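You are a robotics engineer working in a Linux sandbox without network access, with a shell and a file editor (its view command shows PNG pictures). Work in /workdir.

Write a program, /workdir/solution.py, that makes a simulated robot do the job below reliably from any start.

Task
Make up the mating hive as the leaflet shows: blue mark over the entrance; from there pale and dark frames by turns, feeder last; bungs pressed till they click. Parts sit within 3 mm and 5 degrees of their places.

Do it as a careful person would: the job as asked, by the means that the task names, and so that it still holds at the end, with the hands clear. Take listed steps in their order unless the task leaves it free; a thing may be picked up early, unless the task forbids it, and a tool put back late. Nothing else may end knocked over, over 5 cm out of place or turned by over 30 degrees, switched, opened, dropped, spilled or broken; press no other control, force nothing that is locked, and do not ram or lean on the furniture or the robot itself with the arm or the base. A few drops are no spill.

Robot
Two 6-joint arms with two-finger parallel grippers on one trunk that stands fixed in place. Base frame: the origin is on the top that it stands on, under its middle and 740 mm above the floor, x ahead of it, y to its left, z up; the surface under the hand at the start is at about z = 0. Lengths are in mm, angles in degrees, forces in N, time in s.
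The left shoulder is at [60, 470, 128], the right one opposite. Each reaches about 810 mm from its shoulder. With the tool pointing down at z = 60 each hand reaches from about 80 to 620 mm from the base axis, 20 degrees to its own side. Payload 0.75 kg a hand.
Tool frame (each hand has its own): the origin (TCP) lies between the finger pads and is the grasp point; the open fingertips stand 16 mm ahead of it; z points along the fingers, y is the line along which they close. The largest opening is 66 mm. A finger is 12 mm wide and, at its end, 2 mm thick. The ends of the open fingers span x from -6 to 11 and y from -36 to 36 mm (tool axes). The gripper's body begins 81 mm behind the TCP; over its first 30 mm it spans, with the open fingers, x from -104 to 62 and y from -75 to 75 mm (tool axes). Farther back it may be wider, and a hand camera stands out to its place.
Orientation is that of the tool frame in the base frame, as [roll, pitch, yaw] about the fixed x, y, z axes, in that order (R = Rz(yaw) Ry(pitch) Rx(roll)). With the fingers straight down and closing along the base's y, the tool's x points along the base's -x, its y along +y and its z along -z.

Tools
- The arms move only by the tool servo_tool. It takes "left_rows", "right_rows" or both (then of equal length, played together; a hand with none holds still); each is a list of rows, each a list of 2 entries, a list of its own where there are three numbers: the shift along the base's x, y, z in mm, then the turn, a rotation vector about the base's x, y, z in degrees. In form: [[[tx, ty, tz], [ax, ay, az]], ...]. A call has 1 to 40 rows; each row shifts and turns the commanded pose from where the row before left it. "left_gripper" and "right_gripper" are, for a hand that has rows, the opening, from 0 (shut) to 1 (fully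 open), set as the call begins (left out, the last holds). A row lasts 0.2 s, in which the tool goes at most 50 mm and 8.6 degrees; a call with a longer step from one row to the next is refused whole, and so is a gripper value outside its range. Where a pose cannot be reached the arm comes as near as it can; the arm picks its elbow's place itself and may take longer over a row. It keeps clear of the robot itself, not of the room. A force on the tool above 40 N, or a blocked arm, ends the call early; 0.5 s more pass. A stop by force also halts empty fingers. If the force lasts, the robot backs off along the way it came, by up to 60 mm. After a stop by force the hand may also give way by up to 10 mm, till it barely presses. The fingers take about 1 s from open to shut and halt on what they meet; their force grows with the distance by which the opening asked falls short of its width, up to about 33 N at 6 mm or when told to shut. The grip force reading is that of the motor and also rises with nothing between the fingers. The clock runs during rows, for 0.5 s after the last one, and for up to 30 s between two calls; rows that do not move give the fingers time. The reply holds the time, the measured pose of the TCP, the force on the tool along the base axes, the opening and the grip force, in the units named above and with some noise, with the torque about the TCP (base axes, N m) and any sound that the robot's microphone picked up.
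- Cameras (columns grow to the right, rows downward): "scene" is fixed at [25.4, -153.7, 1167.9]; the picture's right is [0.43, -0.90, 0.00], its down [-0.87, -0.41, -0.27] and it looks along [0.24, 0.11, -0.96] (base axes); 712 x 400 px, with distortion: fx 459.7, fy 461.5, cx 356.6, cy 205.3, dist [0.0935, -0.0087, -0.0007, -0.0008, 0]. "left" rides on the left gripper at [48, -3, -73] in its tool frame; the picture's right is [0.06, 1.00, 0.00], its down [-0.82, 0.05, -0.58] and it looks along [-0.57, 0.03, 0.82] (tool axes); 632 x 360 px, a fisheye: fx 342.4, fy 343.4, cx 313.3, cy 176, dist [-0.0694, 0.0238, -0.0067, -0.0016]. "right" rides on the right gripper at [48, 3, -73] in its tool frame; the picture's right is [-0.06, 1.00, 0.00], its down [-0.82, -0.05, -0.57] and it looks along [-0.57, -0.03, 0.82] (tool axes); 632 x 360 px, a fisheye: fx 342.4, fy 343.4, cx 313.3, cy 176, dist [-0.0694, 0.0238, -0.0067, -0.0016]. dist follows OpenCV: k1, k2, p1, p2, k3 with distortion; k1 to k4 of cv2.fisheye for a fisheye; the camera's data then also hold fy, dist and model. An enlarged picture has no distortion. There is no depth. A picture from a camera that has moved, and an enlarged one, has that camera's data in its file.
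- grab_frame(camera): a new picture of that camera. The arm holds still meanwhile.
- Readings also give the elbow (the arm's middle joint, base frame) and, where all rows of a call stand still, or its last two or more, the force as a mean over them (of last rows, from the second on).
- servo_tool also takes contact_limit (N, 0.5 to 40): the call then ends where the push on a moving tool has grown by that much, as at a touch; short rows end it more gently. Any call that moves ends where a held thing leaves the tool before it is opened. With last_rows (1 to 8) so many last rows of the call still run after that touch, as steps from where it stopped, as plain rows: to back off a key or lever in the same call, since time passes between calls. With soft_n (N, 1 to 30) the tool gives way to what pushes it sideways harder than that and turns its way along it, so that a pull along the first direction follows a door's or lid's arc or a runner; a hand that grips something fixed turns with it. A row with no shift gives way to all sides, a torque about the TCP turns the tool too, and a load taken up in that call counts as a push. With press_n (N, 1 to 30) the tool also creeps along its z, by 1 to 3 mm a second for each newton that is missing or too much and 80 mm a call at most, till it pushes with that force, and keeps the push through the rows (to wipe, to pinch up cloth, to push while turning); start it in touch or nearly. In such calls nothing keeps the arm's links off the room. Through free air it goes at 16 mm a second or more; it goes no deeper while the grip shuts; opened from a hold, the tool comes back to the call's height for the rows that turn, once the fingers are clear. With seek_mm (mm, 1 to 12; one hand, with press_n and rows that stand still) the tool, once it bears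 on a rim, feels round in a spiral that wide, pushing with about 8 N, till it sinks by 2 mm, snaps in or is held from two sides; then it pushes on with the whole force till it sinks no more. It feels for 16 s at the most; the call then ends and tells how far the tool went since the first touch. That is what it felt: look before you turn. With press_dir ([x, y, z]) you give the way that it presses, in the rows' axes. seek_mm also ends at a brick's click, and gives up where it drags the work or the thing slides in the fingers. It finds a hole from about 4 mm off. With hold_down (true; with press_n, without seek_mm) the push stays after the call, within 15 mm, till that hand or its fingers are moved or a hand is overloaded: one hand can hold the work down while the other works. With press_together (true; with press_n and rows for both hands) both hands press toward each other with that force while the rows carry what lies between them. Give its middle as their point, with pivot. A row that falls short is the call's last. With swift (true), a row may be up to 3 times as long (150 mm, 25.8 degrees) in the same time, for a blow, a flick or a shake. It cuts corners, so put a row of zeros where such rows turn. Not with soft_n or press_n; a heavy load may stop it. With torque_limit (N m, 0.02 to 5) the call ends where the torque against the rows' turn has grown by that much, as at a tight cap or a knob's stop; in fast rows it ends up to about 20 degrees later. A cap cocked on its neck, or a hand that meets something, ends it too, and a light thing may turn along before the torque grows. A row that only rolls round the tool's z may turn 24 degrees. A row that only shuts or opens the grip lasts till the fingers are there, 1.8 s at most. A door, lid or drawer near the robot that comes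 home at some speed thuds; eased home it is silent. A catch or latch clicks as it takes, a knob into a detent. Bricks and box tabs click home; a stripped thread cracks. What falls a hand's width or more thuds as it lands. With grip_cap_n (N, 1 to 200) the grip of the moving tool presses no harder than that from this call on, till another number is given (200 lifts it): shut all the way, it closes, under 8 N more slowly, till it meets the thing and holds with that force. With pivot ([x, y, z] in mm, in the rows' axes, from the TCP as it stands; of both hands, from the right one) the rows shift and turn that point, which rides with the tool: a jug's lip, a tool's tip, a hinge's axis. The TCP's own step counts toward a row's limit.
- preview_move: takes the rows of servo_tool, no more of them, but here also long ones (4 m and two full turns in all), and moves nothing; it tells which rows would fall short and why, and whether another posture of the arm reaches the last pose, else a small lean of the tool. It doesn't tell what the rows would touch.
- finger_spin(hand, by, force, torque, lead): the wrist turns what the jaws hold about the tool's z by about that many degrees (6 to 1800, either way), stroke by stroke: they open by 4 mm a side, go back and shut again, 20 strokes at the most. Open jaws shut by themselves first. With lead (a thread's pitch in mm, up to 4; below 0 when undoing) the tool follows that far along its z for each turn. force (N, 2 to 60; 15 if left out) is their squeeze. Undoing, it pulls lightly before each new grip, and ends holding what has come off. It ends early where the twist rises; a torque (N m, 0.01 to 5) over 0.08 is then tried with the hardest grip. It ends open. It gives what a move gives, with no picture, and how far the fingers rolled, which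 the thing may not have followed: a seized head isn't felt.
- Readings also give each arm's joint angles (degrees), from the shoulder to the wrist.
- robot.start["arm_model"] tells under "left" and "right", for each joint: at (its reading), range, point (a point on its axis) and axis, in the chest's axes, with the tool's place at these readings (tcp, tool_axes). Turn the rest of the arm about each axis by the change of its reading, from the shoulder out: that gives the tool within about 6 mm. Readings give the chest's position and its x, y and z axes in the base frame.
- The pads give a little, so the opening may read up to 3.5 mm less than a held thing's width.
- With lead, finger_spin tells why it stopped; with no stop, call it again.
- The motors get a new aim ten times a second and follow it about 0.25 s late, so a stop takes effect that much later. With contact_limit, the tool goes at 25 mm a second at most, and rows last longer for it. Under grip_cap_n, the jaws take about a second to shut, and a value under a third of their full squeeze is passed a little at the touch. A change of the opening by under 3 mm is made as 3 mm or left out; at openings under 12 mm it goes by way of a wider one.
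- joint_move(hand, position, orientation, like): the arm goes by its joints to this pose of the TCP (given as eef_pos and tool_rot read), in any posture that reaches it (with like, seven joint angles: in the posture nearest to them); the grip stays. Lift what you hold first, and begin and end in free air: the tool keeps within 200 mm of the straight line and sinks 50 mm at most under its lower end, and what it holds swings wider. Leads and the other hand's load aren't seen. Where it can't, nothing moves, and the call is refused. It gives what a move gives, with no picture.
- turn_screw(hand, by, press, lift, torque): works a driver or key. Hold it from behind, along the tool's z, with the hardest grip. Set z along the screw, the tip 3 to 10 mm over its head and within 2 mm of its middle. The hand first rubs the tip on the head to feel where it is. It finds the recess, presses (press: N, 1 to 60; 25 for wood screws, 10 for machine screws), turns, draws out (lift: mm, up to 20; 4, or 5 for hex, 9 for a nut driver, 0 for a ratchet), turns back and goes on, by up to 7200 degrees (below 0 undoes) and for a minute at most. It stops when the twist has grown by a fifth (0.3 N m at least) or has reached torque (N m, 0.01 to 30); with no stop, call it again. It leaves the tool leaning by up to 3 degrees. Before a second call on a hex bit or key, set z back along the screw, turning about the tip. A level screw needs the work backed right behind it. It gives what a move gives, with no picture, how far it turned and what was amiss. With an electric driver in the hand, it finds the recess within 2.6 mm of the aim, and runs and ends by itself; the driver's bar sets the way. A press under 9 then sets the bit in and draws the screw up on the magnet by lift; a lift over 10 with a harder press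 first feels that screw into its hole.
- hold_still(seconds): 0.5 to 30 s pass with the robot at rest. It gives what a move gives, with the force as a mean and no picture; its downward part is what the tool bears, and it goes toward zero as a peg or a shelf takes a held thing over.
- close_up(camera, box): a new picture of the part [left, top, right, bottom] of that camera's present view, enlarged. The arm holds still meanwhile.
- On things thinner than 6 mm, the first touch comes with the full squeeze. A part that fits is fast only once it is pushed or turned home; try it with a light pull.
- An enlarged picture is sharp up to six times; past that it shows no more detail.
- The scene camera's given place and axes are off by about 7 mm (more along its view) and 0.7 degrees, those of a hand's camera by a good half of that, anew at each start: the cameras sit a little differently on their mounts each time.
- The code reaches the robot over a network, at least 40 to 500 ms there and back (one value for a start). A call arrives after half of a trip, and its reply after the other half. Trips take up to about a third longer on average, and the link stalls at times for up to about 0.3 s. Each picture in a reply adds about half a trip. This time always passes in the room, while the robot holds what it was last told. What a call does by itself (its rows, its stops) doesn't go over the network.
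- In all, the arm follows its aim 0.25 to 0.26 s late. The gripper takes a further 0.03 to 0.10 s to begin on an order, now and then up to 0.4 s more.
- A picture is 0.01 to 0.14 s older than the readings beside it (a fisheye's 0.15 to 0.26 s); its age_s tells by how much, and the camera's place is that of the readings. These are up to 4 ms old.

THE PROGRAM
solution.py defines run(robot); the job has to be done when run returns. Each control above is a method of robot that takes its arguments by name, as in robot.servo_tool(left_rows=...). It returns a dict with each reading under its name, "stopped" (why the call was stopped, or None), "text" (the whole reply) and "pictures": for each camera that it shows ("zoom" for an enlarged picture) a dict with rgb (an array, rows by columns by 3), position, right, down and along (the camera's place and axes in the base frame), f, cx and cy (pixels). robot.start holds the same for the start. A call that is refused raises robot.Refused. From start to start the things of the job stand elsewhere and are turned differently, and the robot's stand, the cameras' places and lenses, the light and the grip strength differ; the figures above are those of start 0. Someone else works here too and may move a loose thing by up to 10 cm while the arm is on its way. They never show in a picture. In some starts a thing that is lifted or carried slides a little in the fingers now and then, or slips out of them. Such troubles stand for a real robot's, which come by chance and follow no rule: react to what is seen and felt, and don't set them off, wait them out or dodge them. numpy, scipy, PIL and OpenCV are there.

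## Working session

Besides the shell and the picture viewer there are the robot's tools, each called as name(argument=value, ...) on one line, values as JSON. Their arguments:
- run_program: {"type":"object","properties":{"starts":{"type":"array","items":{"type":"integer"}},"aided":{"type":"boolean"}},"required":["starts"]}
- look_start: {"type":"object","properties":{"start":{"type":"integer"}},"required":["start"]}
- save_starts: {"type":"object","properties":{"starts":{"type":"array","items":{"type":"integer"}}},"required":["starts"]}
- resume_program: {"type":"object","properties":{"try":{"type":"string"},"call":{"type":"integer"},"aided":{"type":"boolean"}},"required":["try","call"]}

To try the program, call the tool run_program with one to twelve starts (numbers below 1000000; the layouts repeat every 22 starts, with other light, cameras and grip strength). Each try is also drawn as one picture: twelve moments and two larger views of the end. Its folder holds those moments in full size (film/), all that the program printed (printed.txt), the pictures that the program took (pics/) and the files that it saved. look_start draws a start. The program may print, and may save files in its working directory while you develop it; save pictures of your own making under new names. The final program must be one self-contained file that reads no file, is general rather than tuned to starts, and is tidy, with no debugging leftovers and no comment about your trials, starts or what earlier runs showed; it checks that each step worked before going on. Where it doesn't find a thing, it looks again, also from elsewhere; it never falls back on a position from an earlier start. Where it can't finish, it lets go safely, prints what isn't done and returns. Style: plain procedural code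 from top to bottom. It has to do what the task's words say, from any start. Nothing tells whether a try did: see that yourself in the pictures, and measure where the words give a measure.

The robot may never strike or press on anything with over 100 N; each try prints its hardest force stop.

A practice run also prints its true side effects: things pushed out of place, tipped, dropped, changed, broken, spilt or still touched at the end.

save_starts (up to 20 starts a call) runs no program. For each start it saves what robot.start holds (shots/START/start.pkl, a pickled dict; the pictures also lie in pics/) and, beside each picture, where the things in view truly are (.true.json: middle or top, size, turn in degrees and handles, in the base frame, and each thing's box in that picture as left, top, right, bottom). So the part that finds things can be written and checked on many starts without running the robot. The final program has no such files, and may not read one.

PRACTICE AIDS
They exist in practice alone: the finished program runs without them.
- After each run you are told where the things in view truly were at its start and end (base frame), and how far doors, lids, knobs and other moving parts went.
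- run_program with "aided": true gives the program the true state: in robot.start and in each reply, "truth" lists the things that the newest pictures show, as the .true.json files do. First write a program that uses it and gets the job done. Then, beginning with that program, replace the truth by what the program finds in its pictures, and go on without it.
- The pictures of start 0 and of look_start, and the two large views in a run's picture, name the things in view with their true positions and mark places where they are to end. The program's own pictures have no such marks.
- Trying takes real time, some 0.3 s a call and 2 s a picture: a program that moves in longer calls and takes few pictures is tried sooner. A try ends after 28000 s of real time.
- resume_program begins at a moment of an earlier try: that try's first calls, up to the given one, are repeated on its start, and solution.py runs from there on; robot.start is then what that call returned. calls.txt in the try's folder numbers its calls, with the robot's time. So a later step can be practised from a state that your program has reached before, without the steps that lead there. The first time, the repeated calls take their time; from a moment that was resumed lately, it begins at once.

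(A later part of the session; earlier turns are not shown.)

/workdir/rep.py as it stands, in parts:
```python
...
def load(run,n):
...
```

```bash
cd /workdir && cat src/i_survey.py
```

```text
# ---------------------------------------------------------------------------
# Finding the things.
# ---------------------------------------------------------------------------

WORK_AREA = box(30, 630, -630, 630, 0, 110)


def stitched(pictures):
    """One picture from several enlargements of the same camera's view."""
    f = pictures[0]["f"]
    corners = np.array([[(np.array(corner) - (p["cx"], p["cy"])) * f / p["f"] for corner in ((0, 0), p["rgb"].shape[1::-1])] for p in pictures])
    centre, size = -corners.min((0, 1)), np.ptp(corners, axis=(0, 1)).astype(int)
    total = 0
    for picture in pictures:
        scale = f / picture["f"]
        inside = cv2.distanceTransform(np.pad(np.ones(np.subtract(picture["rgb"].shape[:2], 2), np.uint8), 1), cv2.DIST_L1, 3)[..., None]
        warp = np.c_[scale * np.eye(2), centre - scale * np.array([picture["cx"], picture["cy"]])]
        total = total + cv2.warpAffine(np.dstack([picture["rgb"] * inside, inside]), warp, tuple(size))
    return dict(pictures[0], rgb=total[..., :3] / np.maximum(total[..., 3:], 1e-6), cx=centre[0], cy=centre[1])


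def scene_view(job):
    """A new, enlarged picture of the work area from the scene camera."""
    lens = job.scene_lens
    pixels = to_pixels(lens, carry(inverse(lens["given"]), WORK_AREA))
    low, high = np.clip([pixels.min(0), pixels.max(0)], 0, lens["size"])
    zoom = np.clip(1.05 * np.linalg.norm(lens["given"][:3, 3] - WORK_AREA.mean(0)) / lens["f"], 1.5, 5)
    tile = np.minimum(lens["size"] / zoom, high - low)
    corners = product(*map(np.linspace, low, high - tile, np.ceil((high - low - 10) / (tile - 10)).astype(int)))
    pictures = [job.robot.close_up(camera="scene", box=[int(x) for x in np.r_[corner, corner + tile]])["pictures"]["zoom"] for corner in corners]
    return screen_arms(job, dict(make_view(stitched(pictures)), arm=None), job.scene_camera)


def camera_of(job, view):
    """The pose of a view's camera, found from the firm things. The view's colours are then balanced on the board's top."""
    if "camera" not in view:
        fitted = look(job, [view])[0]["at"]
        view["camera"] = camera_item(job, view)["at"] if view["arm"] else fitted
        points = carry(job.things["board"].at, list(product(range(-150, 151, 20), range(-430, 431, 20), [9.5])))
        pixels, shown = in_sight(view, view["camera"], points, known(job))
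        source = view["arm"].hand if view["arm"] else "scene"
        if shown.sum() > 40:
            job.balances[source] = (BOARD_COLOUR / np.maximum(np.median(sample(view["rgb"], pixels[shown]), 0), 40)).astype(np.float32)
        view["balance"] = job.balances.get(source, view["balance"])
    return view["camera"]


def unclaimed_tint(job, view, camera, thing):
    """Where the thing's colour is near in a view, except on other things that have much the same colour."""
    likeness = cv2.blur(tint(view, thing.colour), (3, 3))
    for other in job.things.values():
        if other is not thing and (other.colour == thing.colour or {other.colour, thing.colour} == {"white", "pale"}):
            for corners in carry(inverse(camera) @ other.at, other.form["corners"]).reshape(-1, 8, 3):
                if corners[:, 2].min() > 20:
                    cv2.fillConvexPoly(likeness, cv2.convexHull(to_pixels(view, corners).astype(np.int32)), 0)
    return cv2.dilate(likeness, np.ones((9, 9), np.uint8))


def spots_near(job, thing, radius):
    """A grid of places in the work area, within the radius of where the thing was, each on top of whatever is there."""
    low, size = WORK_AREA.min(0)[:2], np.ptp(WORK_AREA, axis=0)[:2].astype(int)
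    heights = np.zeros(size[::-1], np.float32)
    solids = [solid for form, at in obstacles(job, but=[thing.name]) for solid in carry(at, form["corners"]).reshape(-1, 8, 3)]
    for solid in sorted(solids, key=lambda solid: solid[:, 2].max()):
        cv2.fillConvexPoly(heights, cv2.convexHull((solid[:, :2] - low).astype(np.int32)), solid[:, 2].max())
    step = 8 if np.ptp(thing.form["corners"], axis=0).max() > 150 else 5 if radius > 100 else 2
    rows, columns = np.mgrid[:size[1]:step, :size[0]:step].reshape(2, -1)
    spots = np.c_[columns + low[0], rows + low[1], heights[rows, columns]]
    middle = np.zeros(3) if thing.at is None else carry(thing.at, thing.kind.middle)
    return spots[(np.linalg.norm(spots[:, :2] - middle[:2], axis=1) < radius) & (spots[:, 2] < 168)]


def top_edges(form, turn):
    """About 40 points and directions on the edges that show from anywhere above a shape so turned; short sides get more than their share."""
    eyes = [turn.T @ eye for eye in product((-3000, 3000), (-3000, 3000), [7000])]
    kept = np.flatnonzero(~np.any([hidden(eye, form["points"], [(form, np.eye(4))]) for eye in eyes], axis=0))
    shares = np.cumsum(((form["ways"][kept] @ form["ways"][kept].T) ** 2).sum(1) ** -0.6)
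    kept = kept[np.searchsorted(shares, np.linspace(0, shares[-1], 40, endpoint=False))]
    return form["points"][kept], form["ways"][kept]


def likely_poses(view, camera, part, colouring, spots, keep):
    """The poses, resting on the spots, in which a part's top edges best meet edges of its colour; the likeliest first."""
    layers, choices = nearness(view, 5) * colouring, []
    lifted = carry(inverse(camera), spots + (0, 0, part.middle[2]))
    size = 2 * int(np.ptp(part.form["corners"], axis=0).max() * view["f"] / np.median(np.abs(lifted[:, 2])) / 3) + 1
    spots = spots[(lifted[:, 2] > 20) & (sample(cv2.blur(colouring, (size, size)), to_pixels(view, lifted)) > 0.1)]
    for rest in part.rests[:2] if len(spots) else ():
        points, ways = top_edges(part.form, rest)
        yaws = range(0, 180, 5) if np.ptp(points @ rest[:2].T, axis=0).max() > 40 else [0] if rest is UPRIGHT else range(0, 180, 20)
        stances = np.array([rest_on(part, np.zeros(3), spin("z", yaw) @ rest) for yaw in yaws])
        poses, values = np.tile(np.eye(4), (len(spots), 1, 1)), []
        for stance in stances:
            poses[:] = stance
            poses[:, :3, 3] += spots
            values.append(rewards(view, inverse(camera) @ poses, points, ways, layers))
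        stance_of, value = np.argmax(values, 0), np.max(values, 0)
        for _ in range(keep):
            best = value.argmax()
            choices.append((value[best], shifted(stances[stance_of[best]], spots[best])))
            value[np.linalg.norm(spots - spots[best], axis=1) < 25] = -1
    choices.sort(key=lambda choice: -choice[0])
    return [at for value, at in choices if value > max(0.08, 0.5 * choices[0][0])]


def plainness(view, camera, form, at, screens, colouring):
    """The share of a shape's edges that a view shows with its colour, in the direction in which it shows the fewest."""
    points, ways = outline(view, camera, form, at, screens)
    if len(points) < 0.15 * len(form["points"]):
        return 0
    pixels, normals = traces(view, inverse(camera) @ at, points, ways)
    offsets, merits = find_edges(view, pixels, normals, 2)
    shown = (merits * np.exp(-0.5 * (offsets / 1.5) ** 2)).max(1) * sample(colouring, pixels)
    return eigvalsh((normals.T * shown) @ normals, normals.T @ normals + 2 * np.eye(2))[0]


def other_ways_up(part, at):
    """The poses in which a part would fill about the same room as it does at this one."""
    middle, size = pose(part.middle), np.ptp(part.form["corners"], axis=0)
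    turns = [turn for turn in Rotation.create_group("O").as_matrix() if np.abs(np.abs(turn) @ size - size).max() < 11]
    options = []
    for option in [at] + [at @ middle @ pose(turn=turn) @ inverse(middle) for turn in turns]:
        rests = any(option[2, :3] @ rest[2] > 0.6 for rest in part.rests)
        if rests and all(gap(option, other @ like)[1] > 20 for other in options for like in part.likenesses):
            options.append(option)
    return options


def fit_resting(job, view, thing, guess, colouring):
    """Fits a thing to a view, from a guess. The result also tells how plain it is; less so where it is small or was once seen in error."""
    camera, form, tilt = view["camera"], thing.form, 20 if thing.form["drums"] else 4
    items = {0: item(camera), **{name: item(other.at, None, other.form, False) for name, other in job.things.items()}}
    items[thing.name] = result = item(guess, doubt_of(guess, (5, 5, 3), (tilt, tilt, 3), pose(carry(guess, thing.kind.middle))), form)
    best_fit([(view, 0)], items, thing.name, [guess] + search([(view, 0)], items, thing.name, 600, 1), (8, 5, 3, 2))
    screens, middle = known(job, but=[thing.name]), carry(result["at"], thing.kind.middle)
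    plain = plainness(view, camera, form, result["at"], screens, colouring) * (apart([(form, result["at"])], screens + [(TABLE, np.eye(4))], 0) > -10)
    plain /= max(1, np.linalg.norm(middle - camera[:3, 3]) / view["f"]) ** 0.6
    return dict(result, plain=plain * 0.6 ** sum(np.linalg.norm(middle - place) < 20 for place in thing.false_places))


def plainest(job, view, thing, radius):
    """The best fit of a resting thing to a view, within the radius of where it was."""
    camera, part = camera_of(job, view), thing.kind
    colouring = unclaimed_tint(job, view, camera, thing)
    guesses = [] if thing.at is None else [thing.at]
    guesses += likely_poses(view, camera, part, colouring, spots_near(job, thing, radius), 2 if radius < 100 else 4)
    guesses += [at for at in slots(job) if part.form is FRAME and (thing.at is None or gap(at, thing.at)[0] < radius)]
    best = max((fit_resting(job, view, thing, guess, colouring) for guess in guesses), key=lambda result: result["plain"], default={"plain": 0})
    if best["plain"] < 0.1:
        return best
    results = [best] + [fit_resting(job, view, thing, option, colouring) for option in other_ways_up(part, best["at"])[1:]]
    return max(results, key=lambda result: (result["score"] - 0.22) * result["count"] * (result["plain"] > 0.5 * best["plain"]))


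def locate(job, view, thing, radius, least):
    """Enters a thing among the known ones if a view shows it at least that plainly."""
    best = plainest(job, view, thing, radius)
    if best["plain"] < least:
        return False
    turned_round = thing.form is BODY and thing.at is not None and gap(best["at"], thing.at)[1] > 90
    thing.at, job.things[thing.name] = best["at"] @ pose(turn=BACK if turned_round else UPRIGHT), thing
    if thing.form is BODY:
        read_mark(job, view, thing)
    return True


def read_mark(job, view, body):
    """Turns the body's pose so that its blue mark is at -x, if the view shows either end."""
    camera, patch = camera_of(job, view), np.array(list(product([-104], (-8, 0, 8), (46, 52, 58))))
    ends = [body.at, body.at @ pose(turn=BACK)]
    for end, other_end in (ends, ends[::-1]):
        pixels, shown = in_sight(view, camera, carry(end, patch), known(job))
        if shown.all() and unit(carry(inverse(end), camera[:3, 3]) - patch[4])[0] < -0.15:
            colour = np.median(sample(view["rgb"] * view["balance"], pixels), 0)
            blue, white = colour[2] > 1.3 * colour[0] + 5, colour[2] < 1.1 * colour[0] and colour.sum() > 280
            if blue or (white and not job.mark_seen):
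                body.at, job.mark_seen = end if blue else other_end, True


def slots(job):
    """The poses in which a frame can hang, in the rack and in the body."""
    hung = [job.things["board"].at @ pose((x, RACK_Y, 12.5)) for x in RACK_SLOTS]
    return hung + [job.things["body"].at @ pose((x, 0, 12)) for x in HIVE_SLOTS if "body" in job.things and job.things["body"].firm]


def new_thing(name, part, colour):
    return SimpleNamespace(name=name, kind=KINDS.get(part), form=KINDS[part].form if part else BOARD, colour=colour,
                           at=None, home=None, firm=False, false_places=[], setbacks=[])


def find_board(job, view):
    """Finds the floor and the board under it. All places are reckoned from them, so they also fix the scene camera's pose."""
    floor, board, given = new_thing("floor", "floor", "green"), new_thing("board", None, None), view["given"]
    for guess in likely_poses(view, given, floor.kind, unclaimed_tint(job, view, given, floor), spots_near(job, floor, 2000), 4):
        outcomes = []
        for at in (guess, guess @ pose(turn=BACK)):
            items = {"floor": item(at @ pose((-0.7, 0, 9)), None, FLOOR), "board": item(at, None, BOARD),
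                     0: item(given, doubt_of(given, (10, 10, 10), (0.8, 0.8, 2), at)),
                     **{("frame", x): item(at @ pose((x, RACK_Y, 12.5)), None, FRAME) for x in RACK_SLOTS}}
            outcomes.append((best_fit([(view, 0)], items, 0, search([(view, 0)], items, 0, 4000), (8, 5, 3, 2)), items))
        items = max(outcomes, key=lambda outcome: outcome[0])[1]
        if min(items[0]["score"], items["floor"]["score"]) > 0.35 and items["floor"]["count"] > 200:
            seen_from = inverse(items["board"]["at"]) @ items[0]["at"]
            apparent = given @ inverse(seen_from)
            ray = apparent[:3, 3] - given[:3, 3]
            board.at = pose(apparent[:3, 3] - 0.7 * ray * apparent[2, 3] / ray[2], spin("z", yaw_of(apparent)))
            board.at[2, 3] = 0
            floor.at, job.scene_camera, board.firm, floor.firm = board.at @ pose((-0.7, 0, 9)), board.at @ seen_from, True, True
            job.things.update(board=board, floor=floor)
            return True
    return False


def read_rack(job, view):
    """Tells the frames in the rack apart, if the view shows them all: the feeder is the reddest, and the pale ones are the brightest."""
    camera, hung = camera_of(job, view), slots(job)[:len(RACK_SLOTS)]
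    bar = [(0, y, 70) for y in (-45, -35, -25, 25, 35, 45)] + [(0, y, 85.5) for y in (-8, 0, 8)]
    sights = [in_sight(view, camera, carry(at, bar), [(FRAME, other) for other in hung]) for at in hung]
    if min(shown.sum() for _, shown in sights) < 5:
        return
    red, green, blue = np.log([np.median(sample(view["rgb"] * view["balance"], pixels[shown]), 0) + 1 for pixels, shown in sights]).T
    redness = red - 2 * green + blue
    darkest_first = [slot for slot in np.argsort(green) if slot != redness.argmax()]
    steps = np.diff(green[darkest_first])
    if np.diff(np.sort(redness))[-1] > 0.06 and steps.argmax() == 2 and steps[2] > 0.1 and (red - blue).min() > 0:
        frames = [thing for thing in job.parts.values() if thing.form is FRAME]
        for thing, slot in zip(frames, [redness.argmax(), *sorted(darkest_first[:3]), *sorted(darkest_first[3:])]):
            thing.at, job.things[thing.name] = hung[slot], thing


def missing(job, things):
    return [thing for thing in things if thing.name not in job.things or (thing.form is BODY and not job.mark_seen)]


def search_view(job, view, things, least):
    """Looks for things in a view. The big ones come first, and of those the plainest, lest one be taken for another."""
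    frames = [thing for thing in job.parts.values() if thing.form is FRAME]
    if all(frame.at is None for frame in frames):
        read_rack(job, view)
    waiting = [thing for thing in missing(job, things) if thing.form is not FRAME or thing.at is not None or least < 0.3]
    big = [thing for thing in waiting if np.ptp(thing.form["corners"], axis=0).max() > 150]
    ranks = {thing.name: -plainest(job, view, thing, np.inf)["plain"] for thing in big if len(big) > 1}
    for thing in sorted(waiting, key=lambda thing: ranks.get(thing.name, 1)):
        locate(job, view, thing, np.inf, least)


def lookouts(job, things):
    """New views of the work area: from the scene camera, from the hands of where the things last were, and from the hands all round."""
    for arm in job.arms.values():
        travel(job, arm, PARKED_JOINTS)
    yield scene_view(job)
    for arm, thing in product(job.arms.values(), things):
        if thing.at is not None and missing(job, [thing]):
            yield from views_of(job, arm, [carry(thing.at, thing.kind.middle)], 3)
            travel(job, arm, PARKED_JOINTS)
    for arm in job.arms.values():
        for heading in (0, 25, 50, 75):
            travel(job, arm, np.array([heading, -20.0, 75, 0, 110, 0]))
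            yield hand_view(job, arm)
        travel(job, arm, REST_JOINTS)
    yield scene_view(job)


def seek(job, things):
    """Looks from ever other places until all these things are found."""
    for least in (0.3, 0.2):
        for view in lookouts(job, things) if missing(job, things) else ():
            search_view(job, view, things, least)
            if not missing(job, things):
                return
    if missing(job, things):
        raise Mishap("can't find the " + ", ".join(thing.name for thing in missing(job, things)))
```

```bash
cd /workdir && cat src/j_work.py src/k_job.py; cat devhook.py x7.py rep.py
```

```text
# ---------------------------------------------------------------------------
# Taking a part up and setting it down.
# ---------------------------------------------------------------------------

def backed(at, by=APPROACH):
    return at @ pose((0, 0, -by))


def post_watcher(job, thing, move):
    """Moves the other arm out of the way, to where it can watch the part being set down. Returns it if it can."""
    arm, other = move.arm, job.arms[OTHER[move.arm.hand]]
    stations = [shifted(move.hand, (0, 0, thing.kind.mouth + 6)), shifted(move.hand, (0, 0, thing.kind.lift + 20)), backed(move.hand)]
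    if not arm.held:
        stations += [thing.at @ move.grasp, backed(thing.at @ move.grasp), shifted(thing.at @ move.grasp, (0, 0, thing.kind.lift))]
    avoid = sum((arm_shapes(arm, joints_to(arm, at)[0])[:4] for at in stations), [])
    sights = [(thing.form, shifted(move.place, (0, 0, thing.kind.mouth + 6)))]
    joints = viewpoint(job, other, sights, avoid, (move.hand @ arm.mount)[:3, 2])
    goal = REST_JOINTS if joints is None else joints
    if goal is not other.joints:
        if apart(arm_shapes(other, goal), arm_shapes(arm), 70) < 60:
            travel(job, arm, REST_JOINTS)
        travel(job, other, goal)
    return None if joints is None else other


def check_hold(arm, width):
    if not max(width - 4, width / 2) < arm.width < width + 5:
        raise Mishap(f"the {arm.hand} hand doesn't hold the part: its fingers are {arm.width} mm apart")


def approach(job, thing, move):
    """Brings the hand near the part and finds it there anew. Returns False if the move has to be planned again."""
    arm, planned = move.arm, thing.at
    travel(job, arm, joints_to(arm, backed(planned @ move.grasp))[0])
    view = hand_view(job, arm)
    if not (locate(job, view, thing, 25, 0.18) or locate(job, view, thing, 150, 0.3)):
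        thing.false_places.append(carry(planned, thing.kind.middle))
        del job.things[thing.name]
        return False
    thing.at = min(thing.at @ thing.kind.likenesses, key=lambda at: gap(at, planned)[1])
    if thing.form["drums"]:
        swing = Rotation.align_vectors([thing.at[:3, 2]], [planned[:3, 2]])[0].as_matrix()
        thing.at[:3, :3] = swing @ planned[:3, :3]
    shift, turn = gap(thing.at @ move.grasp, planned @ move.grasp)
    return shift < 8 and turn < 6


def take(job, thing, move):
    """Grips the part and lifts it."""
    arm, goal = move.arm, thing.at @ move.grasp
    set_opening(job, arm, opening_for(move.width))
    glide(job, arm, backed(goal, 22), 16)
    settle(job, arm, backed(goal, 22), within=(1.5, 1.5, 3))
    glide(job, arm, goal, 8)
    settle(job, arm, goal, within=(1, 1, 1))
    set_opening(job, arm, 0)
    check_hold(arm, move.width)
    slip = inverse(hand_at(arm)) @ goal
    arm.held, arm.held_width, thing.home = thing, arm.width, thing.at
    arm.grip = pose(slip[:3, 3] * (1, 0, 1)) @ inverse(move.like_grasp)
    glide(job, arm, shifted(hand_at(arm), (0, 0, thing.kind.lift)), 12)
    check_hold(arm, move.width)


def line_up(job, move, watcher, offset, within):
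    """Looks at the held part, and brings it to this offset from its place."""
    arm = move.arm
    check_hold(arm, arm.held_width)
    examine_held(job, arm, watcher)
    settle(job, arm, shifted(move.place @ inverse(arm.grip), offset), carry(arm.grip, arm.held.kind.middle), within)


def lower(job, arm, goal, height):
    """Lowers the hand step by step from that height until it lags behind, and returns how far it stays above the goal."""
    for aim in np.linspace(height, 0, int(height / 6) + 2)[1:]:
        glide(job, arm, shifted(goal, (0, 0, aim)), 6, free=False)
        if hand_at(arm)[2, 3] - goal[2, 3] > aim + 6:
            break
    else:
        bear_down(job, arm, carry(hand_at(arm), FINGERTIP), [3])
    return hand_at(arm)[2, 3] - goal[2, 3]


def let_go(job, arm):
    """Opens the fingers a little with the arm at ease, and draws them back."""
    arm.held.at, at = hand_at(arm) @ arm.grip, hand_at(arm)
    relax(job, arm)
    arm.held = None
    set_opening(job, arm, opening_for(arm.width))
    glide(job, arm, backed(at), 14)


def put(job, move, watcher):
    """Carries the held part to its place, lines it up by sight, lowers it and lets go. Where it catches, it is tried a little aside."""
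    arm, thing = move.arm, move.arm.held
    part, low = thing.kind, thing.kind.mouth + 6
    travel(job, arm, joints_to(arm, shifted(move.hand, (0, 0, part.lift)))[0])
    if part.lift > low + 24:
        line_up(job, move, watcher, (0, 0, part.lift), (2, 2, 4))
    for aside in ((0, 0), (0, 0), (0, 0.8), (0, -0.8), (1, 0), (-1, 0)):
        glide(job, arm, shifted(move.place @ inverse(arm.grip), (*aside, low)), 14)
        line_up(job, move, watcher, (*aside, low - 1), (0.5, 0.5, 3))
        proud = lower(job, arm, shifted(move.place @ inverse(arm.grip), (*aside, 0)), low - 1)
        if thing.form["drums"] and move.last and proud < 7:
            bear_down(job, arm, carry(hand_at(arm), FINGERTIP), (6, 10, 14))
        if proud < (7 if thing.form["drums"] else 2.5):
            return let_go(job, arm)
    raise Mishap(f"the {thing.name} doesn't go down into its place")


def press_home(job, arm, bung):
    """Presses a bung that stands in its hole with the shut fingertips, until it clicks."""
    turn, top = hand_at(arm)[:3, :3], carry(bung.at, (0, 0, 22))
    tip = min((FINGERTIP + (side, 0, 0) for side in (-4, 4)), key=lambda corner: turn[2] @ corner)
    touch = pose(top - turn @ tip, turn)
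    set_opening(job, arm, 0)
    glide(job, arm, shifted(touch, (0, 0, 10)), 14)
    settle(job, arm, shifted(touch, (0, 0, 6)), within=(2, 2, 3))
    glide(job, arm, touch, 5, free=False)
    bear_down(job, arm, top, range(4, 60, 4))
    relax(job, arm)
    glide(job, arm, backed(shifted(touch, (0, 0, 10))), 14)


# ---------------------------------------------------------------------------
# The job.
# ---------------------------------------------------------------------------

def begin(robot):
    job = SimpleNamespace(robot=robot, arms={hand: new_arm(hand) for hand in OTHER}, things={}, balances={}, clicked=False, mark_seen=False,
                          parts={name: new_thing(name, *step[:2]) for name, step in STEPS.items()},
                          scene_lens=make_view(robot.start["pictures"]["scene"]))
    job.scene_camera = job.scene_lens["given"]
    take_readings(job, robot.start)
    for hand, arm in job.arms.items():
        view = make_view(robot.start["pictures"][hand])
        arm.given_mount, arm.order = inverse(read_tool(robot.start, hand)) @ view["given"], arm.joints + arm.lead.mean(0)
        find_mount(arm, [view])
    return job


def survey(job):
    """Finds the board and all parts, and calibrates the arms."""
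    for arm in job.arms.values():
        travel(job, arm, PARKED_JOINTS)
        sync_order(job, arm)
    for heading in (-35, 5, 45):
        for arm in job.arms.values():
            travel(job, arm, np.r_[heading, PARKED_JOINTS[1:]])
        view = scene_view(job)
        if find_board(job, view):
            break
    else:
        raise Mishap("can't find the hive's floor")
    search_view(job, view, job.parts.values(), 0.3)
    calibrate(job)
    seek(job, list(job.parts.values()))


def place_of(job, thing):
    support, offset = STEPS[thing.name][2:]
    return job.things[support].at @ pose(offset)


def in_place(job, thing, proud=0.0):
    """Whether a part is in its place, with a margin to what is allowed. A bung may stand proud by so much."""
    goal, middle = place_of(job, thing), pose(thing.kind.middle)
    if thing.form["drums"]:
        x, y, z = (inverse(goal) @ thing.at)[:3, 3]
        return np.hypot(x, y) < 2.5 and -3 < z < 2.3 + proud and thing.at[:3, 2] @ goal[:3, 2] > np.cos((8 + 2 * proud) * DEG)
    return any((np.array(gap(thing.at @ middle, goal @ like @ middle)) < (2.3, 3.5)).all() for like in thing.kind.likenesses)


def inspect(job, thing, arm, watcher):
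    """Finds a part that a hand has just left. If it isn't there, it counts as lost."""
    views = [hand_view(job, arm)] + ([hand_view(job, watcher, close=True)] if watcher else [])
    if not (examine(job, views, thing, 2.5, 2.5) or locate(job, views[0], thing, 150, 0.25)):
        del job.things[thing.name]
    return thing.name in job.things


def advance(job, thing):
    """Moves a part once, to its place or to where it can be gripped better. Returns whether it is then seen to be in place."""
    seek(job, [thing])
    move = plan_move(job, thing, place_of(job, thing))
    arm, watcher = move.arm, post_watcher(job, thing, move)
    if not arm.held and not approach(job, thing, move):
        return False
    thing.setbacks.append(move.hold)
    if not arm.held and not in_place(job, thing, proud=6):
        job.clicked = False
        take(job, thing, move)
    if arm.held:
        put(job, move, watcher)
    if not inspect(job, thing, arm, watcher):
        return False
    if thing.form["drums"] and in_place(job, thing, proud=6):
        press_home(job, arm, thing)
        return job.clicked or (inspect(job, thing, arm, watcher) and in_place(job, thing, proud=-1))
    return in_place(job, thing)


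def recover(job):
    """After a mishap: a hand that has lost its part opens, and a hand that is low draws back."""
    take_readings(job, job.robot.hold_still(seconds=1))
    for arm in job.arms.values():
        if arm.held and arm.width < arm.held_width / 2:
            job.things.pop(arm.held.name).at = hand_at(arm) @ arm.grip
            arm.held = None
        if room_around(job, arm, arm.joints) < 15:
            if not arm.held:
                set_opening(job, arm, opening_for(max(arm.width, 20)))
            glide(job, arm, shifted(hand_at(arm), (0, 0, arm.held.kind.lift)) if arm.held else backed(hand_at(arm), 40), free=False)


def install(job, thing):
    """Brings one part to its place, whatever goes wrong on the way."""
    job.clicked, trouble = False, None
    for _ in range(14):
        try:
            if trouble:
                recover(job)
            trouble = None
            if advance(job, thing):
                thing.firm = thing.form is BODY or thing.form is COVER
                return
        except (Mishap, job.robot.Refused) as mishap:
            trouble = mishap
    raise Mishap(trouble or f"the {thing.name} doesn't come to sit in its place")


def run(robot):
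    job, steps = begin(robot), list(STEPS)
    try:
        survey(job)
        while steps:
            install(job, job.parts[steps[0]])
            steps.pop(0)
    except (Mishap, robot.Refused) as mishap:
        print(f"Not done: {', '.join(steps)} ({mishap}).")
    for arm in job.arms.values():
        travel(job, arm, REST_JOINTS)
# practice only: logging hooks, appended to hive.py
def snap(job):
    import copy
    kn=lambda t:None if t.kind is None else next(k for k,v in KINDS.items() if v is t.kind)
    th=lambda t:dict({k:copy.deepcopy(v) for k,v in vars(t).items() if k not in('kind','form')},kind=kn(t))
    lens=lambda v:{a:b for a,b in v.items() if a not in('distances','nearness','gx','gy','rgb','screens','arm')}
    return dict(things={n:th(t) for n,t in {**job.parts,**job.things}.items()},known=list(job.things),
        arms={h:{k:(v.name if k=='held' and v else lens(v) if k=='lens' else copy.deepcopy(v)) for k,v in vars(x).items()} for h,x in job.arms.items()},
        rest={k:(lens(v) if k=='scene_lens' else copy.deepcopy(v)) for k,v in vars(job).items() if k not in('robot','arms','things','parts')})
def unsnap(robot,st):
    job=SimpleNamespace(robot=robot,arms={},**st['rest']); T={}
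    for n,t in st['things'].items():
        k=KINDS.get(t['kind']); T[n]=SimpleNamespace(**dict(vars(new_thing(n,None,None)),**dict(t,kind=k,form=k.form if k else BOARD)))
    job.parts={n:T[n] for n in STEPS}; job.things={n:T[n] for n in st['known']}
    for h,x in st['arms'].items():
        arm=job.arms[h]=SimpleNamespace(**dict(vars(new_arm(h)),**dict(x,held=T[x['held']] if x['held'] else None)))
        arm.lens=dict(arm.lens,screens=[(fingers(FULL_OPENING),inverse(arm.mount))])
        if 'rgb' not in arm.lens: arm.lens['rgb']=None
    return job
def restore(robot,path):
    import pickle
    st=pickle.load(open(path,'rb')); DEV.calls=st['calls']; return unsnap(robot,st)
def overlay(view,camera,things,focus):
    im=np.clip(view['rgb'],0,255).astype(np.uint8)[...,::-1].copy()
    for n,(form,at,seen) in things.items():
        if seen:
            p,w=outline(view,camera,form,at,[(f,a) for m,(f,a,_) in things.items() if m!=n])
            if len(p):
                for q in traces(view,inverse(camera)@at,p,w)[0]: cv2.circle(im,tuple(np.round(q*16).astype(int)),11,(255,0,255) if n==focus else (255,160,0),-1,cv2.LINE_AA,4)
    return im
def hook(robot,seconds):
    import sys,time,pickle,traceback; sys.path.insert(0,'/workdir')
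    import dev; dev.watchdog(seconds); G=globals(); S=SimpleNamespace(n=0,t0=time.time(),calls=0,push=0,w=0,notes=[],depth=0); G['DEV']=S
    log=open('log.txt','w')
    def wrap(name):
        def deco(f):
            old=G[name]; G[name]=lambda *a,**k:f(old,*a,**k)
        return deco
    def say(*a): print(f'[{time.time()-S.t0:4.0f} c{S.calls}]',*a,file=log,flush=True)
    G['say']=say
    for m in ('servo_tool','joint_move','grab_frame','close_up','preview_move','hold_still'):
        def count(m=m,old=getattr(robot,m)):
            def f(**k):
                try: r=old(**k)
                except robot.Refused as e: say('   REFUSED',m,str(e)[:200]); raise
                finally: S.calls+=1
                S.last=r
                if r.get('heard'): say('   SOUND',r['heard'])
                if r.get('stopped'): say('   STOPPED',r['stopped'],'|',r['text'][:300].replace('\n',' '))
                return r
            return f
        setattr(robot,m,count())
    def dump(job,views,**more):
        S.n+=1
        pickle.dump(dict(snap(job),views=[dict({k:v for k,v in view.items() if k not in('rgb','gx','gy','distances','nearness','screens')},arm=view['arm'] and view['arm'].hand) for view in views],**more),open(f'st{S.n:03d}.pkl','wb'))
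        return S.n
    @wrap('hand_view')
    def _(old,*a,**k):
        v=old(*a,**k); v['call']=S.calls; return v
    @wrap('scene_view')
    def _(old,job):
        v=old(job); v['call']=S.calls; return v
    @wrap('stitched')
    def _(old,pics):
        p=old(pics); cv2.imwrite(f'mosaic{S.calls}.png',np.clip(p['rgb'],0,255).astype(np.uint8)[...,::-1]); return p
    @wrap('look')
    def _(old,job,views,thing=None,doubt=None):
        before=[v['arm'] and hand_at(v['arm']) for v in views]; at=thing.at if thing else None
        n=dump(job,views,thing=thing and thing.name,doubt=doubt)
        items=old(job,views,thing,doubt); out=f'  look{n}'
        for i,v in enumerate(views):
            if thing: cv2.imwrite(f'ov{n:03d}_{i}.jpg',overlay(v,items[i]['at'],{k:(t['form'],t['at'],t['seen']) for k,t in items.items() if t['form']},thing.name))
            out+=f" {v['arm'].hand[0] if v['arm'] else 's'}:{items[i]['count']}/{items[i]['score']:.2f}"
            if v['arm']: e=twist_to(hand_at(v['arm']),before[i]); out+=f" d{np.linalg.norm(e[:3]):.1f}/{np.linalg.norm(e[3:])/DEG:.1f}"
        if thing:
            r=items[thing.name]; e=twist_to(r['at'],at); out+=f" | {thing.name} {r['count']}/{r['score']:.2f} at{r['at'][:3,3].round(1)} d{e[:3].round(1)}{(e[3:]/DEG).round(1)}"
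        say(out); return items
    @wrap('plainest')
    def _(old,*a):
        S.best=old(*a); return S.best
    @wrap('locate')
    def _(old,job,view,thing,radius,least):
        camera_of(job,view); at=thing.at; n=dump(job,[view],thing=thing.name,radius=radius,least=least); ok=old(job,view,thing,radius,least); b=S.best; out=''
        if 'at' in b:
            m=carry(b['at'],thing.kind.middle); out=f"{b['count']}/{b['score']:.2f} mid{m.round(1)} up{b['at'][2,:3].round(2)} yaw{yaw_of(b['at']):.0f}"+('' if at is None else f" d{(m-carry(at,thing.kind.middle)).round(1)}")
            if view['arm']: cv2.imwrite(f'ov{n:03d}_0.jpg',overlay(view,view['camera'],{**{k:(t.form,t.at,t.firm) for k,t in job.things.items()},thing.name:(thing.form,b['at'],True)},thing.name))
        say(f"  locate{n}",view['arm'].hand[0] if view['arm'] else 's',thing.name,radius,ok,f"plain {b['plain']:.2f}",out,'mark' if thing.form is BODY and job.mark_seen else ''); return ok
    @wrap('find_board')
    def _(old,job,view):
        dump(job,[view]); ok=old(job,view); say('board',ok,ok and job.things['board'].at[:2,3].round(1),ok and round(yaw_of(job.things['board'].at),1)); return ok
    @wrap('read_rack')
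    def _(old,job,view):
        old(job,view); say('rack',''.join(t.name[0] for t in sorted((t for t in job.things.values() if t.form is FRAME),key=lambda t:t.at[0,3])))
    @wrap('plan_move')
    def _(old,job,thing,goal):
        n=dump(job,[],thing=thing.name,goal=goal); m=old(job,thing,goal); z=m.hand[:3,2]; zt=(thing.at@m.grasp)[:3,2]
        say(f'PLAN{n}',thing.name,m.arm.hand,'held' if m.arm.held else '','w',m.width,'tip',carry(m.grasp,FINGERTIP).round(),f"lean {np.degrees(np.arccos(-zt[2])):.0f}>{np.degrees(np.arccos(-z[2])):.0f}@{np.degrees(np.arctan2(z[1],z[0])):.0f} cam{'under' if m.hand[2,0]<0 else 'top'}",'goal' if m.last else 'REST',m.place[:3,3].round(1)); return m
    @wrap('settle')
    def _(old,job,arm,goal,point=FINGERTIP,within=(.6,.6,1.5),**k):
        c=S.calls; old(job,arm,goal,point,within,**k); e=carry(hand_at(arm),point)-carry(goal,point)
        if (np.abs(e)>within).any(): say('   unsettled',e.round(1),round(gap(hand_at(arm),goal)[1],1))
    @wrap('lower')
    def _(old,job,arm,goal,*a,**k):
        r=old(job,arm,goal,*a,**k); e=twist_to(hand_at(arm),goal); say('   lower',e[:3].round(1),(e[3:]/DEG).round(1),'F',S.last.get(arm.hand+'_force'),'w',arm.width); return r
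    @wrap('check_hold')
    def _(old,arm,width):
        if abs(arm.width-S.w)>0.25: say('   width',arm.width,'of',width)
        S.w=arm.width; old(arm,width)
    @wrap('drive')
    def _(old,job,arm,path,pace=30.0,free=True,**k):
        r=old(job,arm,path,pace,free,**k)
        if np.abs(arm.joints-path[-1]).max()>3: say('   OFF',arm.hand,(arm.joints-path[-1]).round(1),r['text'][-200:].replace('\n',' '))
        return r
    @wrap('send')
    def _(old,job,arm,orders,**k):
        r=old(job,arm,orders,**k)
        if S.push: S.push.append(f"{np.round(r[arm.hand+'_force']).astype(int)}{twist_to(hand_at(arm),S.push[0])[:3].round(1)}")
        return r
    @wrap('bear_down')
    def _(old,job,arm,point,forces):
        S.push=[hand_at(arm)] if len(forces)>1 else 0
        try: old(job,arm,point,forces)
        finally:
            if S.push: say('    push',*S.push[1:])
            S.push=0
    @wrap('advance')
    def _(old,job,thing):
        S.moves+=1
        try: return old(job,thing)
        except (Mishap,robot.Refused) as e:
            say('MISHAP',e,'@',[f.name for f in traceback.extract_tb(e.__traceback__) if f.name not in('_','<lambda>','f')]); S.notes.append(f'{thing.name}: {str(e)[:70]}'); raise
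    def save(job,tag):
        pickle.dump(dict(snap(job),calls=S.calls),open(f"ck_{tag.replace(' ','_')}.pkl",'wb')); say('CHECKPOINT',tag,'call',S.calls)
    @wrap('install')
    def _(old,job,thing):
        save(job,thing.name); S.moves=0; old(job,thing)
        e=twist_to(thing.at,min(place_of(job,thing)@thing.kind.likenesses,key=lambda a:gap(a,thing.at)[1])); say('DONE',thing.name,S.moves,e[:3].round(1),(e[3:]/DEG).round(1))
        if S.moves>1: S.notes.append(f'{thing.name} x{S.moves}')
    return S
def resume(robot,path,first):
    job=restore(robot,path); steps=list(STEPS)
    for name in steps[steps.index(first):]: install(job,job.parts[name])
    for arm in job.arms.values(): travel(job,arm,REST_JOINTS)
real_run=run
def run(robot):
    import time
    S=hook(robot,1700)
    try: real_run(robot)
    finally: print('calls',S.calls,'secs',round(time.time()-S.t0),'; '.join(S.notes)[:600])
# offline replay of saved states (practice only)
import pickle,dev,json,glob,builtins
import hive
from hive import *
exec(open('/workdir/devhook.py').read(),vars(hive)); from hive import snap,unsnap,overlay
def picture(d,call):
    import os
    calls=[int(l.split()[0]) for l in open(d+'/calls.txt') if 'grab_frame' in l or 'close_up' in l]
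    files=sorted((f for f in glob.glob(d+'/pics/*.png') if not os.path.basename(f).startswith('000_')),key=lambda f:int(os.path.basename(f).split('_')[0]))
    return files[calls.index(call)-len(calls)] if len(files)<len(calls) else files[calls.index(call)]
def load(run,n):
    d=glob.glob(f'/workdir/runs/{run}*')[0]; st=pickle.load(open(f'{d}/st{n:03d}.pkl','rb'))
    class R:
        def preview_move(s,**k): return {'text':''}
    job=unsnap(R(),st); views=[]
    for v in st['views']:
        f=picture(d,v['call']) if v['arm'] else f"{d}/mosaic{v['call']}.png"
        rgb=cv2.GaussianBlur(cv2.imread(f)[...,::-1].astype(np.float32),(0,0),.7)
        v=dict(v,rgb=rgb,gx=cv2.Scharr(rgb,cv2.CV_32F,1,0,scale=1/32),gy=cv2.Scharr(rgb,cv2.CV_32F,0,1,scale=1/32),arm=v['arm'] and job.arms[v['arm']])
        views.append(screen_arms(job,v,hand_at(v['arm'],v['joints'])@v['arm'].mount if v['arm'] else job.scene_camera))
    return job,views,({**job.parts,**job.things}.get(st.get('thing'))),st
def wire(im,view,camera,form,at,col):
    for solid in form['corners'].reshape(-1,8,3):
        for a,b,_,_ in EDGES:
            p=carry(inverse(camera)@at,np.linspace(solid[a],solid[b],8))
            if p[:,2].min()>10: cv2.polylines(im,[np.round(to_pixels(view,p)*8).astype(np.int32)],False,col,1,cv2.LINE_AA,3)
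def bgr(view,gamma=1): return (255*(np.clip(view['rgb'],0,255)/255)**gamma).astype(np.uint8)[...,::-1].copy()
```

```bash
cd /workdir && cat t29.py; ls runs | tail -8; ls v | head -30
```

```text
from rep import *
import os
# find watcher views that show the other hand's camera from the side
cands=[]
for run in ('021_start0','021_start4'):
    for f in sorted(glob.glob(f'runs/{run}/st*.pkl')):
        st=pickle.load(open(f,'rb'))
        if len(st['views'])==2:
            job=unsnap(None,st); a,b=(job.arms[v['arm']] for v in st['views']); cam=hand_at(b)@b.mount; H=hand_at(a)
            p=carry(inverse(cam)@H,(55,0,-80)); px=to_pixels(st['views'][1],p); d=unit(carry(inverse(H),cam[:3,3])-(55,0,-80))
            if p[2]>0 and (px>70).all() and (px<560).all(): cands.append((run,int(f[-7:-4]),d.round(2),int(p[2])))
print(cands)
CAM=shape([box(34,76,-20,20,-102,-58)])
ims=[]
for run,n,d,z in sorted(cands,key=lambda c:-abs(c[2][1]))[:2]+sorted(cands,key=lambda c:-c[2][0])[:1]:
    job,views,thing,st=load(run,n); v=views[1]; arm=views[0]['arm']; cam=hand_at(v['arm'])@v['arm'].mount; im=bgr(v,.5); H=hand_at(arm)
    wire(im,v,cam,PALM,H,(0,0,255)); wire(im,v,cam,CAM,H,(0,255,0))
    c=to_pixels(v,carry(inverse(cam)@H,(30,0,-80))).astype(int); im=cv2.copyMakeBorder(im,200,200,200,200,0)[c[1]:c[1]+400,c[0]:c[0]+400]; ims.append(cv2.resize(im,(500,500)))
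for n in (91,):
    job,views,thing,st=load('021_start4',n); ims.append(cv2.resize(bgr(views[1],.7),(500,500)))
job,views,thing,st=load('021_start4',106); ims.append(cv2.resize(bgr(views[1],.7),(500,500)))
ims.append(cv2.resize(cv2.copyMakeBorder(cv2.imread('runs/021_start4/ov032_0.jpg'),136,136,0,0,0),(500,500)))
cv2.imwrite('v/a.png',np.vstack([np.hstack(ims[:3]),np.hstack(ims[3:])]))
020_start1
020_start10
020_start12
020_start18
020_start4
020_start5
021_start0
021_start4
a.png
b.png
m0.png
m12.png
m18.png
m6.png
mos1.png
mos12.png
mos18.png
mos4.png
mos5.png
o.txt
tr1.png
tr12.png
tr18.png
tr4.png
tr5.png
```

View /workdir/v/a.png

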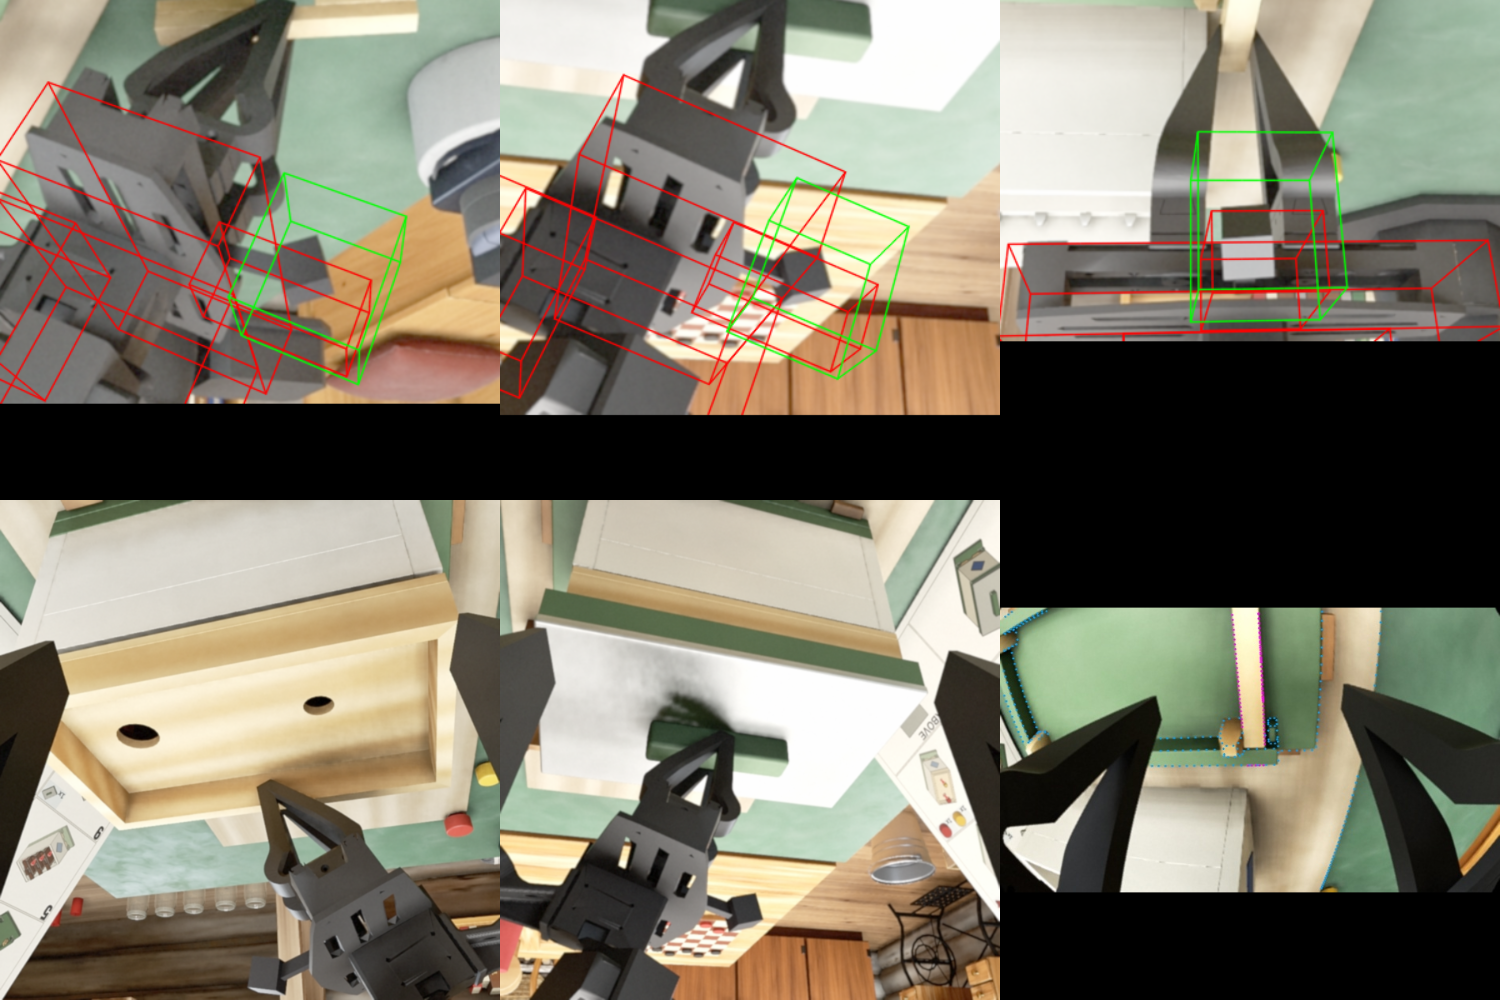

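```bash
cd /workdir && nproc; grep -hE "DONE|MISHAP|STOP|SOUND|unsettled|OFF" runs/021_start4/log.txt runs/021_start0/log.txt | cut -c1-170 | head -50; cat > t30.py <<'E'
from rep import *
L=[]
for f in glob.glob('runs/021*/st*.pkl'):
    st=pickle.load(open(f,'rb'))
    L+=[a['lead'] for a in st['arms'].values()]
L=np.array(L); np.set_printoptions(precision=2,suppress=True)
for q in (0,3,50,97,100): print(q,np.percentile(L,q,axis=0).ravel())
E
timeout 100 python3 t30.py
```

```text
2
[ 137 c51]    STOPPED stopped in row 4 (left hand): the force on the tool passed its limit at 45 N (the readings are from after the stop); the commanded pose is now the m
[ 137 c51] MISHAP the left arm was stopped: stopped in row 4 (left hand): the force on the tool passed its limit at 45 N (the readings are from after the stop); the comma
[ 166 c68]    unsettled [ 1.9 -2.4  6.3] 1.1
[ 176 c71]    OFF left [ 0.3  4.6 -1.1 -0.4  1.   1.1]  left joints allow a turn about the tool's z of: [200.0, -140.0] chest position: [-0.0, 0.0, 128.1] chest axes: [[1
[ 187 c73]    OFF left [-0.3  2.7 -3.6  0.7  3.5 -0.4] ] left joints allow a turn about the tool's z of: [330.0, -20.0] chest position: [-0.0, 0.0, 128.1] chest axes: [[1
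[ 220 c91]    OFF left [-0.  -3.3  3.2  0.  -3.5  0.2]  left joints allow a turn about the tool's z of: [140.0, -200.0] chest position: [-0.0, 0.0, 128.1] chest axes: [[1
[ 235 c101] DONE entrance block 6 [-0.1 -0.  -0. ] [ 0.  -0.7 -0. ]
[ 252 c113]    unsettled [ 0.5  1.2 -0.1] 0.2
[ 289 c131] DONE body 1 [-0.6  0.2 -0.4] [ 0. -0. -0.]
[ 360 c168] DONE feeder 1 [ 1.1  1.1 -0.4] [0.6 1.3 0.8]
[ 427 c199] DONE dark frame 1 1 [-3.4  1.4 -0.5] [ 1.2  2.7 -0.1]
[ 494 c229] DONE dark frame 2 1 [-1.2 -0.6 -0.2] [ 0.5  0.4 -0.2]
[ 510 c241]    unsettled [0.2 1.2 0.4] 0.3
[ 544 c257]    unsettled [-0.7 -0.4 -1.2] 0.3
[ 564 c268]    unsettled [ 0.4 -1.3 -1.5] 0.4
[ 585 c280] DONE dark frame 3 1 [ 1.  0. -0.] [ 0.5 -0.1  0.1]
[ 657 c321] DONE pale frame 1 1 [-1.  -0.  -0.4] [-0.2  1.  -0.2]
[ 704 c343]    unsettled [-0.5  0.6 -1.8] 0.2
[ 729 c355] DONE pale frame 2 1 [-1.9 -1.3 -0.5] [0.  1.  0.2]
[ 785 c388] DONE pale frame 3 1 [-0.1 -0.7 -0.6] [-0.1 -0.2 -0.2]
[ 826 c407]    unsettled [-0.8 -0.4 -1.4] 0.2
[ 841 c416] DONE inner cover 1 [ 0.3 -0.5  0.9] [ 0.1 -0.  -0. ]
[ 888 c462]    OFF left [-0.8  1.7 -3.   2.2  2.4 -2.3] ] left joints allow a turn about the tool's z of: [30.0, -310.0] chest position: [-0.0, 0.0, 128.1] chest axes: [[
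[ 958 c488]    SOUND snap
[ 966 c491] DONE yellow bung 1 [-0.1  0.4  1.8] [-0.6  1.9  0.8]
[1090 c594]    SOUND snap
[1097 c597] DONE red bung 1 [ 0.1 -0.   3. ] [-0.9 -0.9  0.3]
[1101 c598]    OFF left [ 0.5 -1.9  2.2 -2.2 -3.1  2.4]  left joints allow a turn about the tool's z of: [140.0, -200.0] chest position: [-0.0, 0.0, 128.1] chest axes: [[
[1146 c618]    unsettled [0.  1.1 0.5] 0.2
[1472 c785] MISHAP can't find the roof @ ['advance', 'seek']
[1635 c873] MISHAP can't find the roof @ ['advance', 'seek']
[ 222 c89]    unsettled [-0.5 -1.   6.5] 0.8
[ 225 c90]    STOPPED stopped in row 6 (left hand): the force on the tool passed its limit at 46 N (the readings are from after the stop); the commanded pose is now the m
[ 225 c90] MISHAP the left arm was stopped: stopped in row 6 (left hand): the force on the tool passed its limit at 46 N (the readings are from after the stop); the comma
[ 273 c113]    OFF left [ 0.4  0.7 -3.2 -1.5  3.4  0.8] left joints allow a turn about the tool's z of: [140.0, -200.0] chest position: [-0.0, -0.1, 127.9] chest axes: [[
[ 316 c137] DONE entrance block 4 [0.  0.7 1.1] [ 0.3 -0.6  0.1]
[ 339 c148]    OFF left [ 0.4  2.5 -3.1  0.1  1.9 -1.1]  left joints allow a turn about the tool's z of: [50.0, -290.0] chest position: [-0.0, -0.1, 127.9] chest axes: [[
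[ 363 c161] DONE body 1 [-0.4  0.4 -0.3] [ 0. -0.  0.]
[ 426 c192] DONE feeder 1 [-0.8 -0.  -0.3] [0.6 1.3 1.4]
[ 492 c223] DONE dark frame 1 1 [ 0.1 -0.5 -0.2] [ 0.1  0.3 -0. ]
[ 550 c251]    unsettled [-0.7 -0.1 -0.1] 0.1
[ 568 c263] DONE dark frame 2 1 [-0.9 -1.1 -0.4] [-0.1  0.4 -0.3]
[ 570 c264]    OFF left [-0.1  2.3 -4.2  0.6  2.   0.7] left joints allow a turn about the tool's z of: [100.0, -240.0] chest position: [-0.0, -0.1, 127.9] chest axes: [[
[ 622 c292] DONE dark frame 3 1 [-0.6 -1.6  0.2] [-0.4 -0.1 -0.1]
[ 720 c339]    OFF left [ 0.8  1.7 -3.  -1.3  1.4  0.7] left joints allow a turn about the tool's z of: [100.0, -250.0] chest position: [-0.0, -0.1, 127.9] chest axes: [[
[ 869 c400] MISHAP no hand can bring the pale frame 1 to its place @ ['advance', 'plan_move']
[ 871 c413] MISHAP no hand can bring the pale frame 1 to its place @ ['advance', 'plan_move']
[ 874 c426] MISHAP no hand can bring the pale frame 1 to its place @ ['advance', 'plan_move']
[ 876 c439] MISHAP no hand can bring the pale frame 1 to its place @ ['advance', 'plan_move']
[ 878 c452] MISHAP no hand can bring the pale frame 1 to its place @ ['advance', 'plan_move']
0 [-1.03 -5.48 -1.68 -2.3  -5.91 -1.61 -0.83 -3.78 -0.61 -2.11 -5.83 -1.39]
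3 [-0.86 -4.19 -1.21 -1.44 -4.72 -1.   -0.57 -2.65 -0.15 -0.59 -4.26 -0.67]
50 [-0.33 -1.81  0.27 -0.11 -0.73 -0.2  -0.01 -0.09  0.71  0.36 -0.35  0.16]
97 [ 0.18 -1.18  6.4   0.73 -0.02  0.65  0.91  0.66  5.18  0.93  0.48  1.43]
100 [ 0.81 -0.93  8.06  1.23  0.2   2.18  1.47  2.57  7.51  1.48  0.95  2.25]
```

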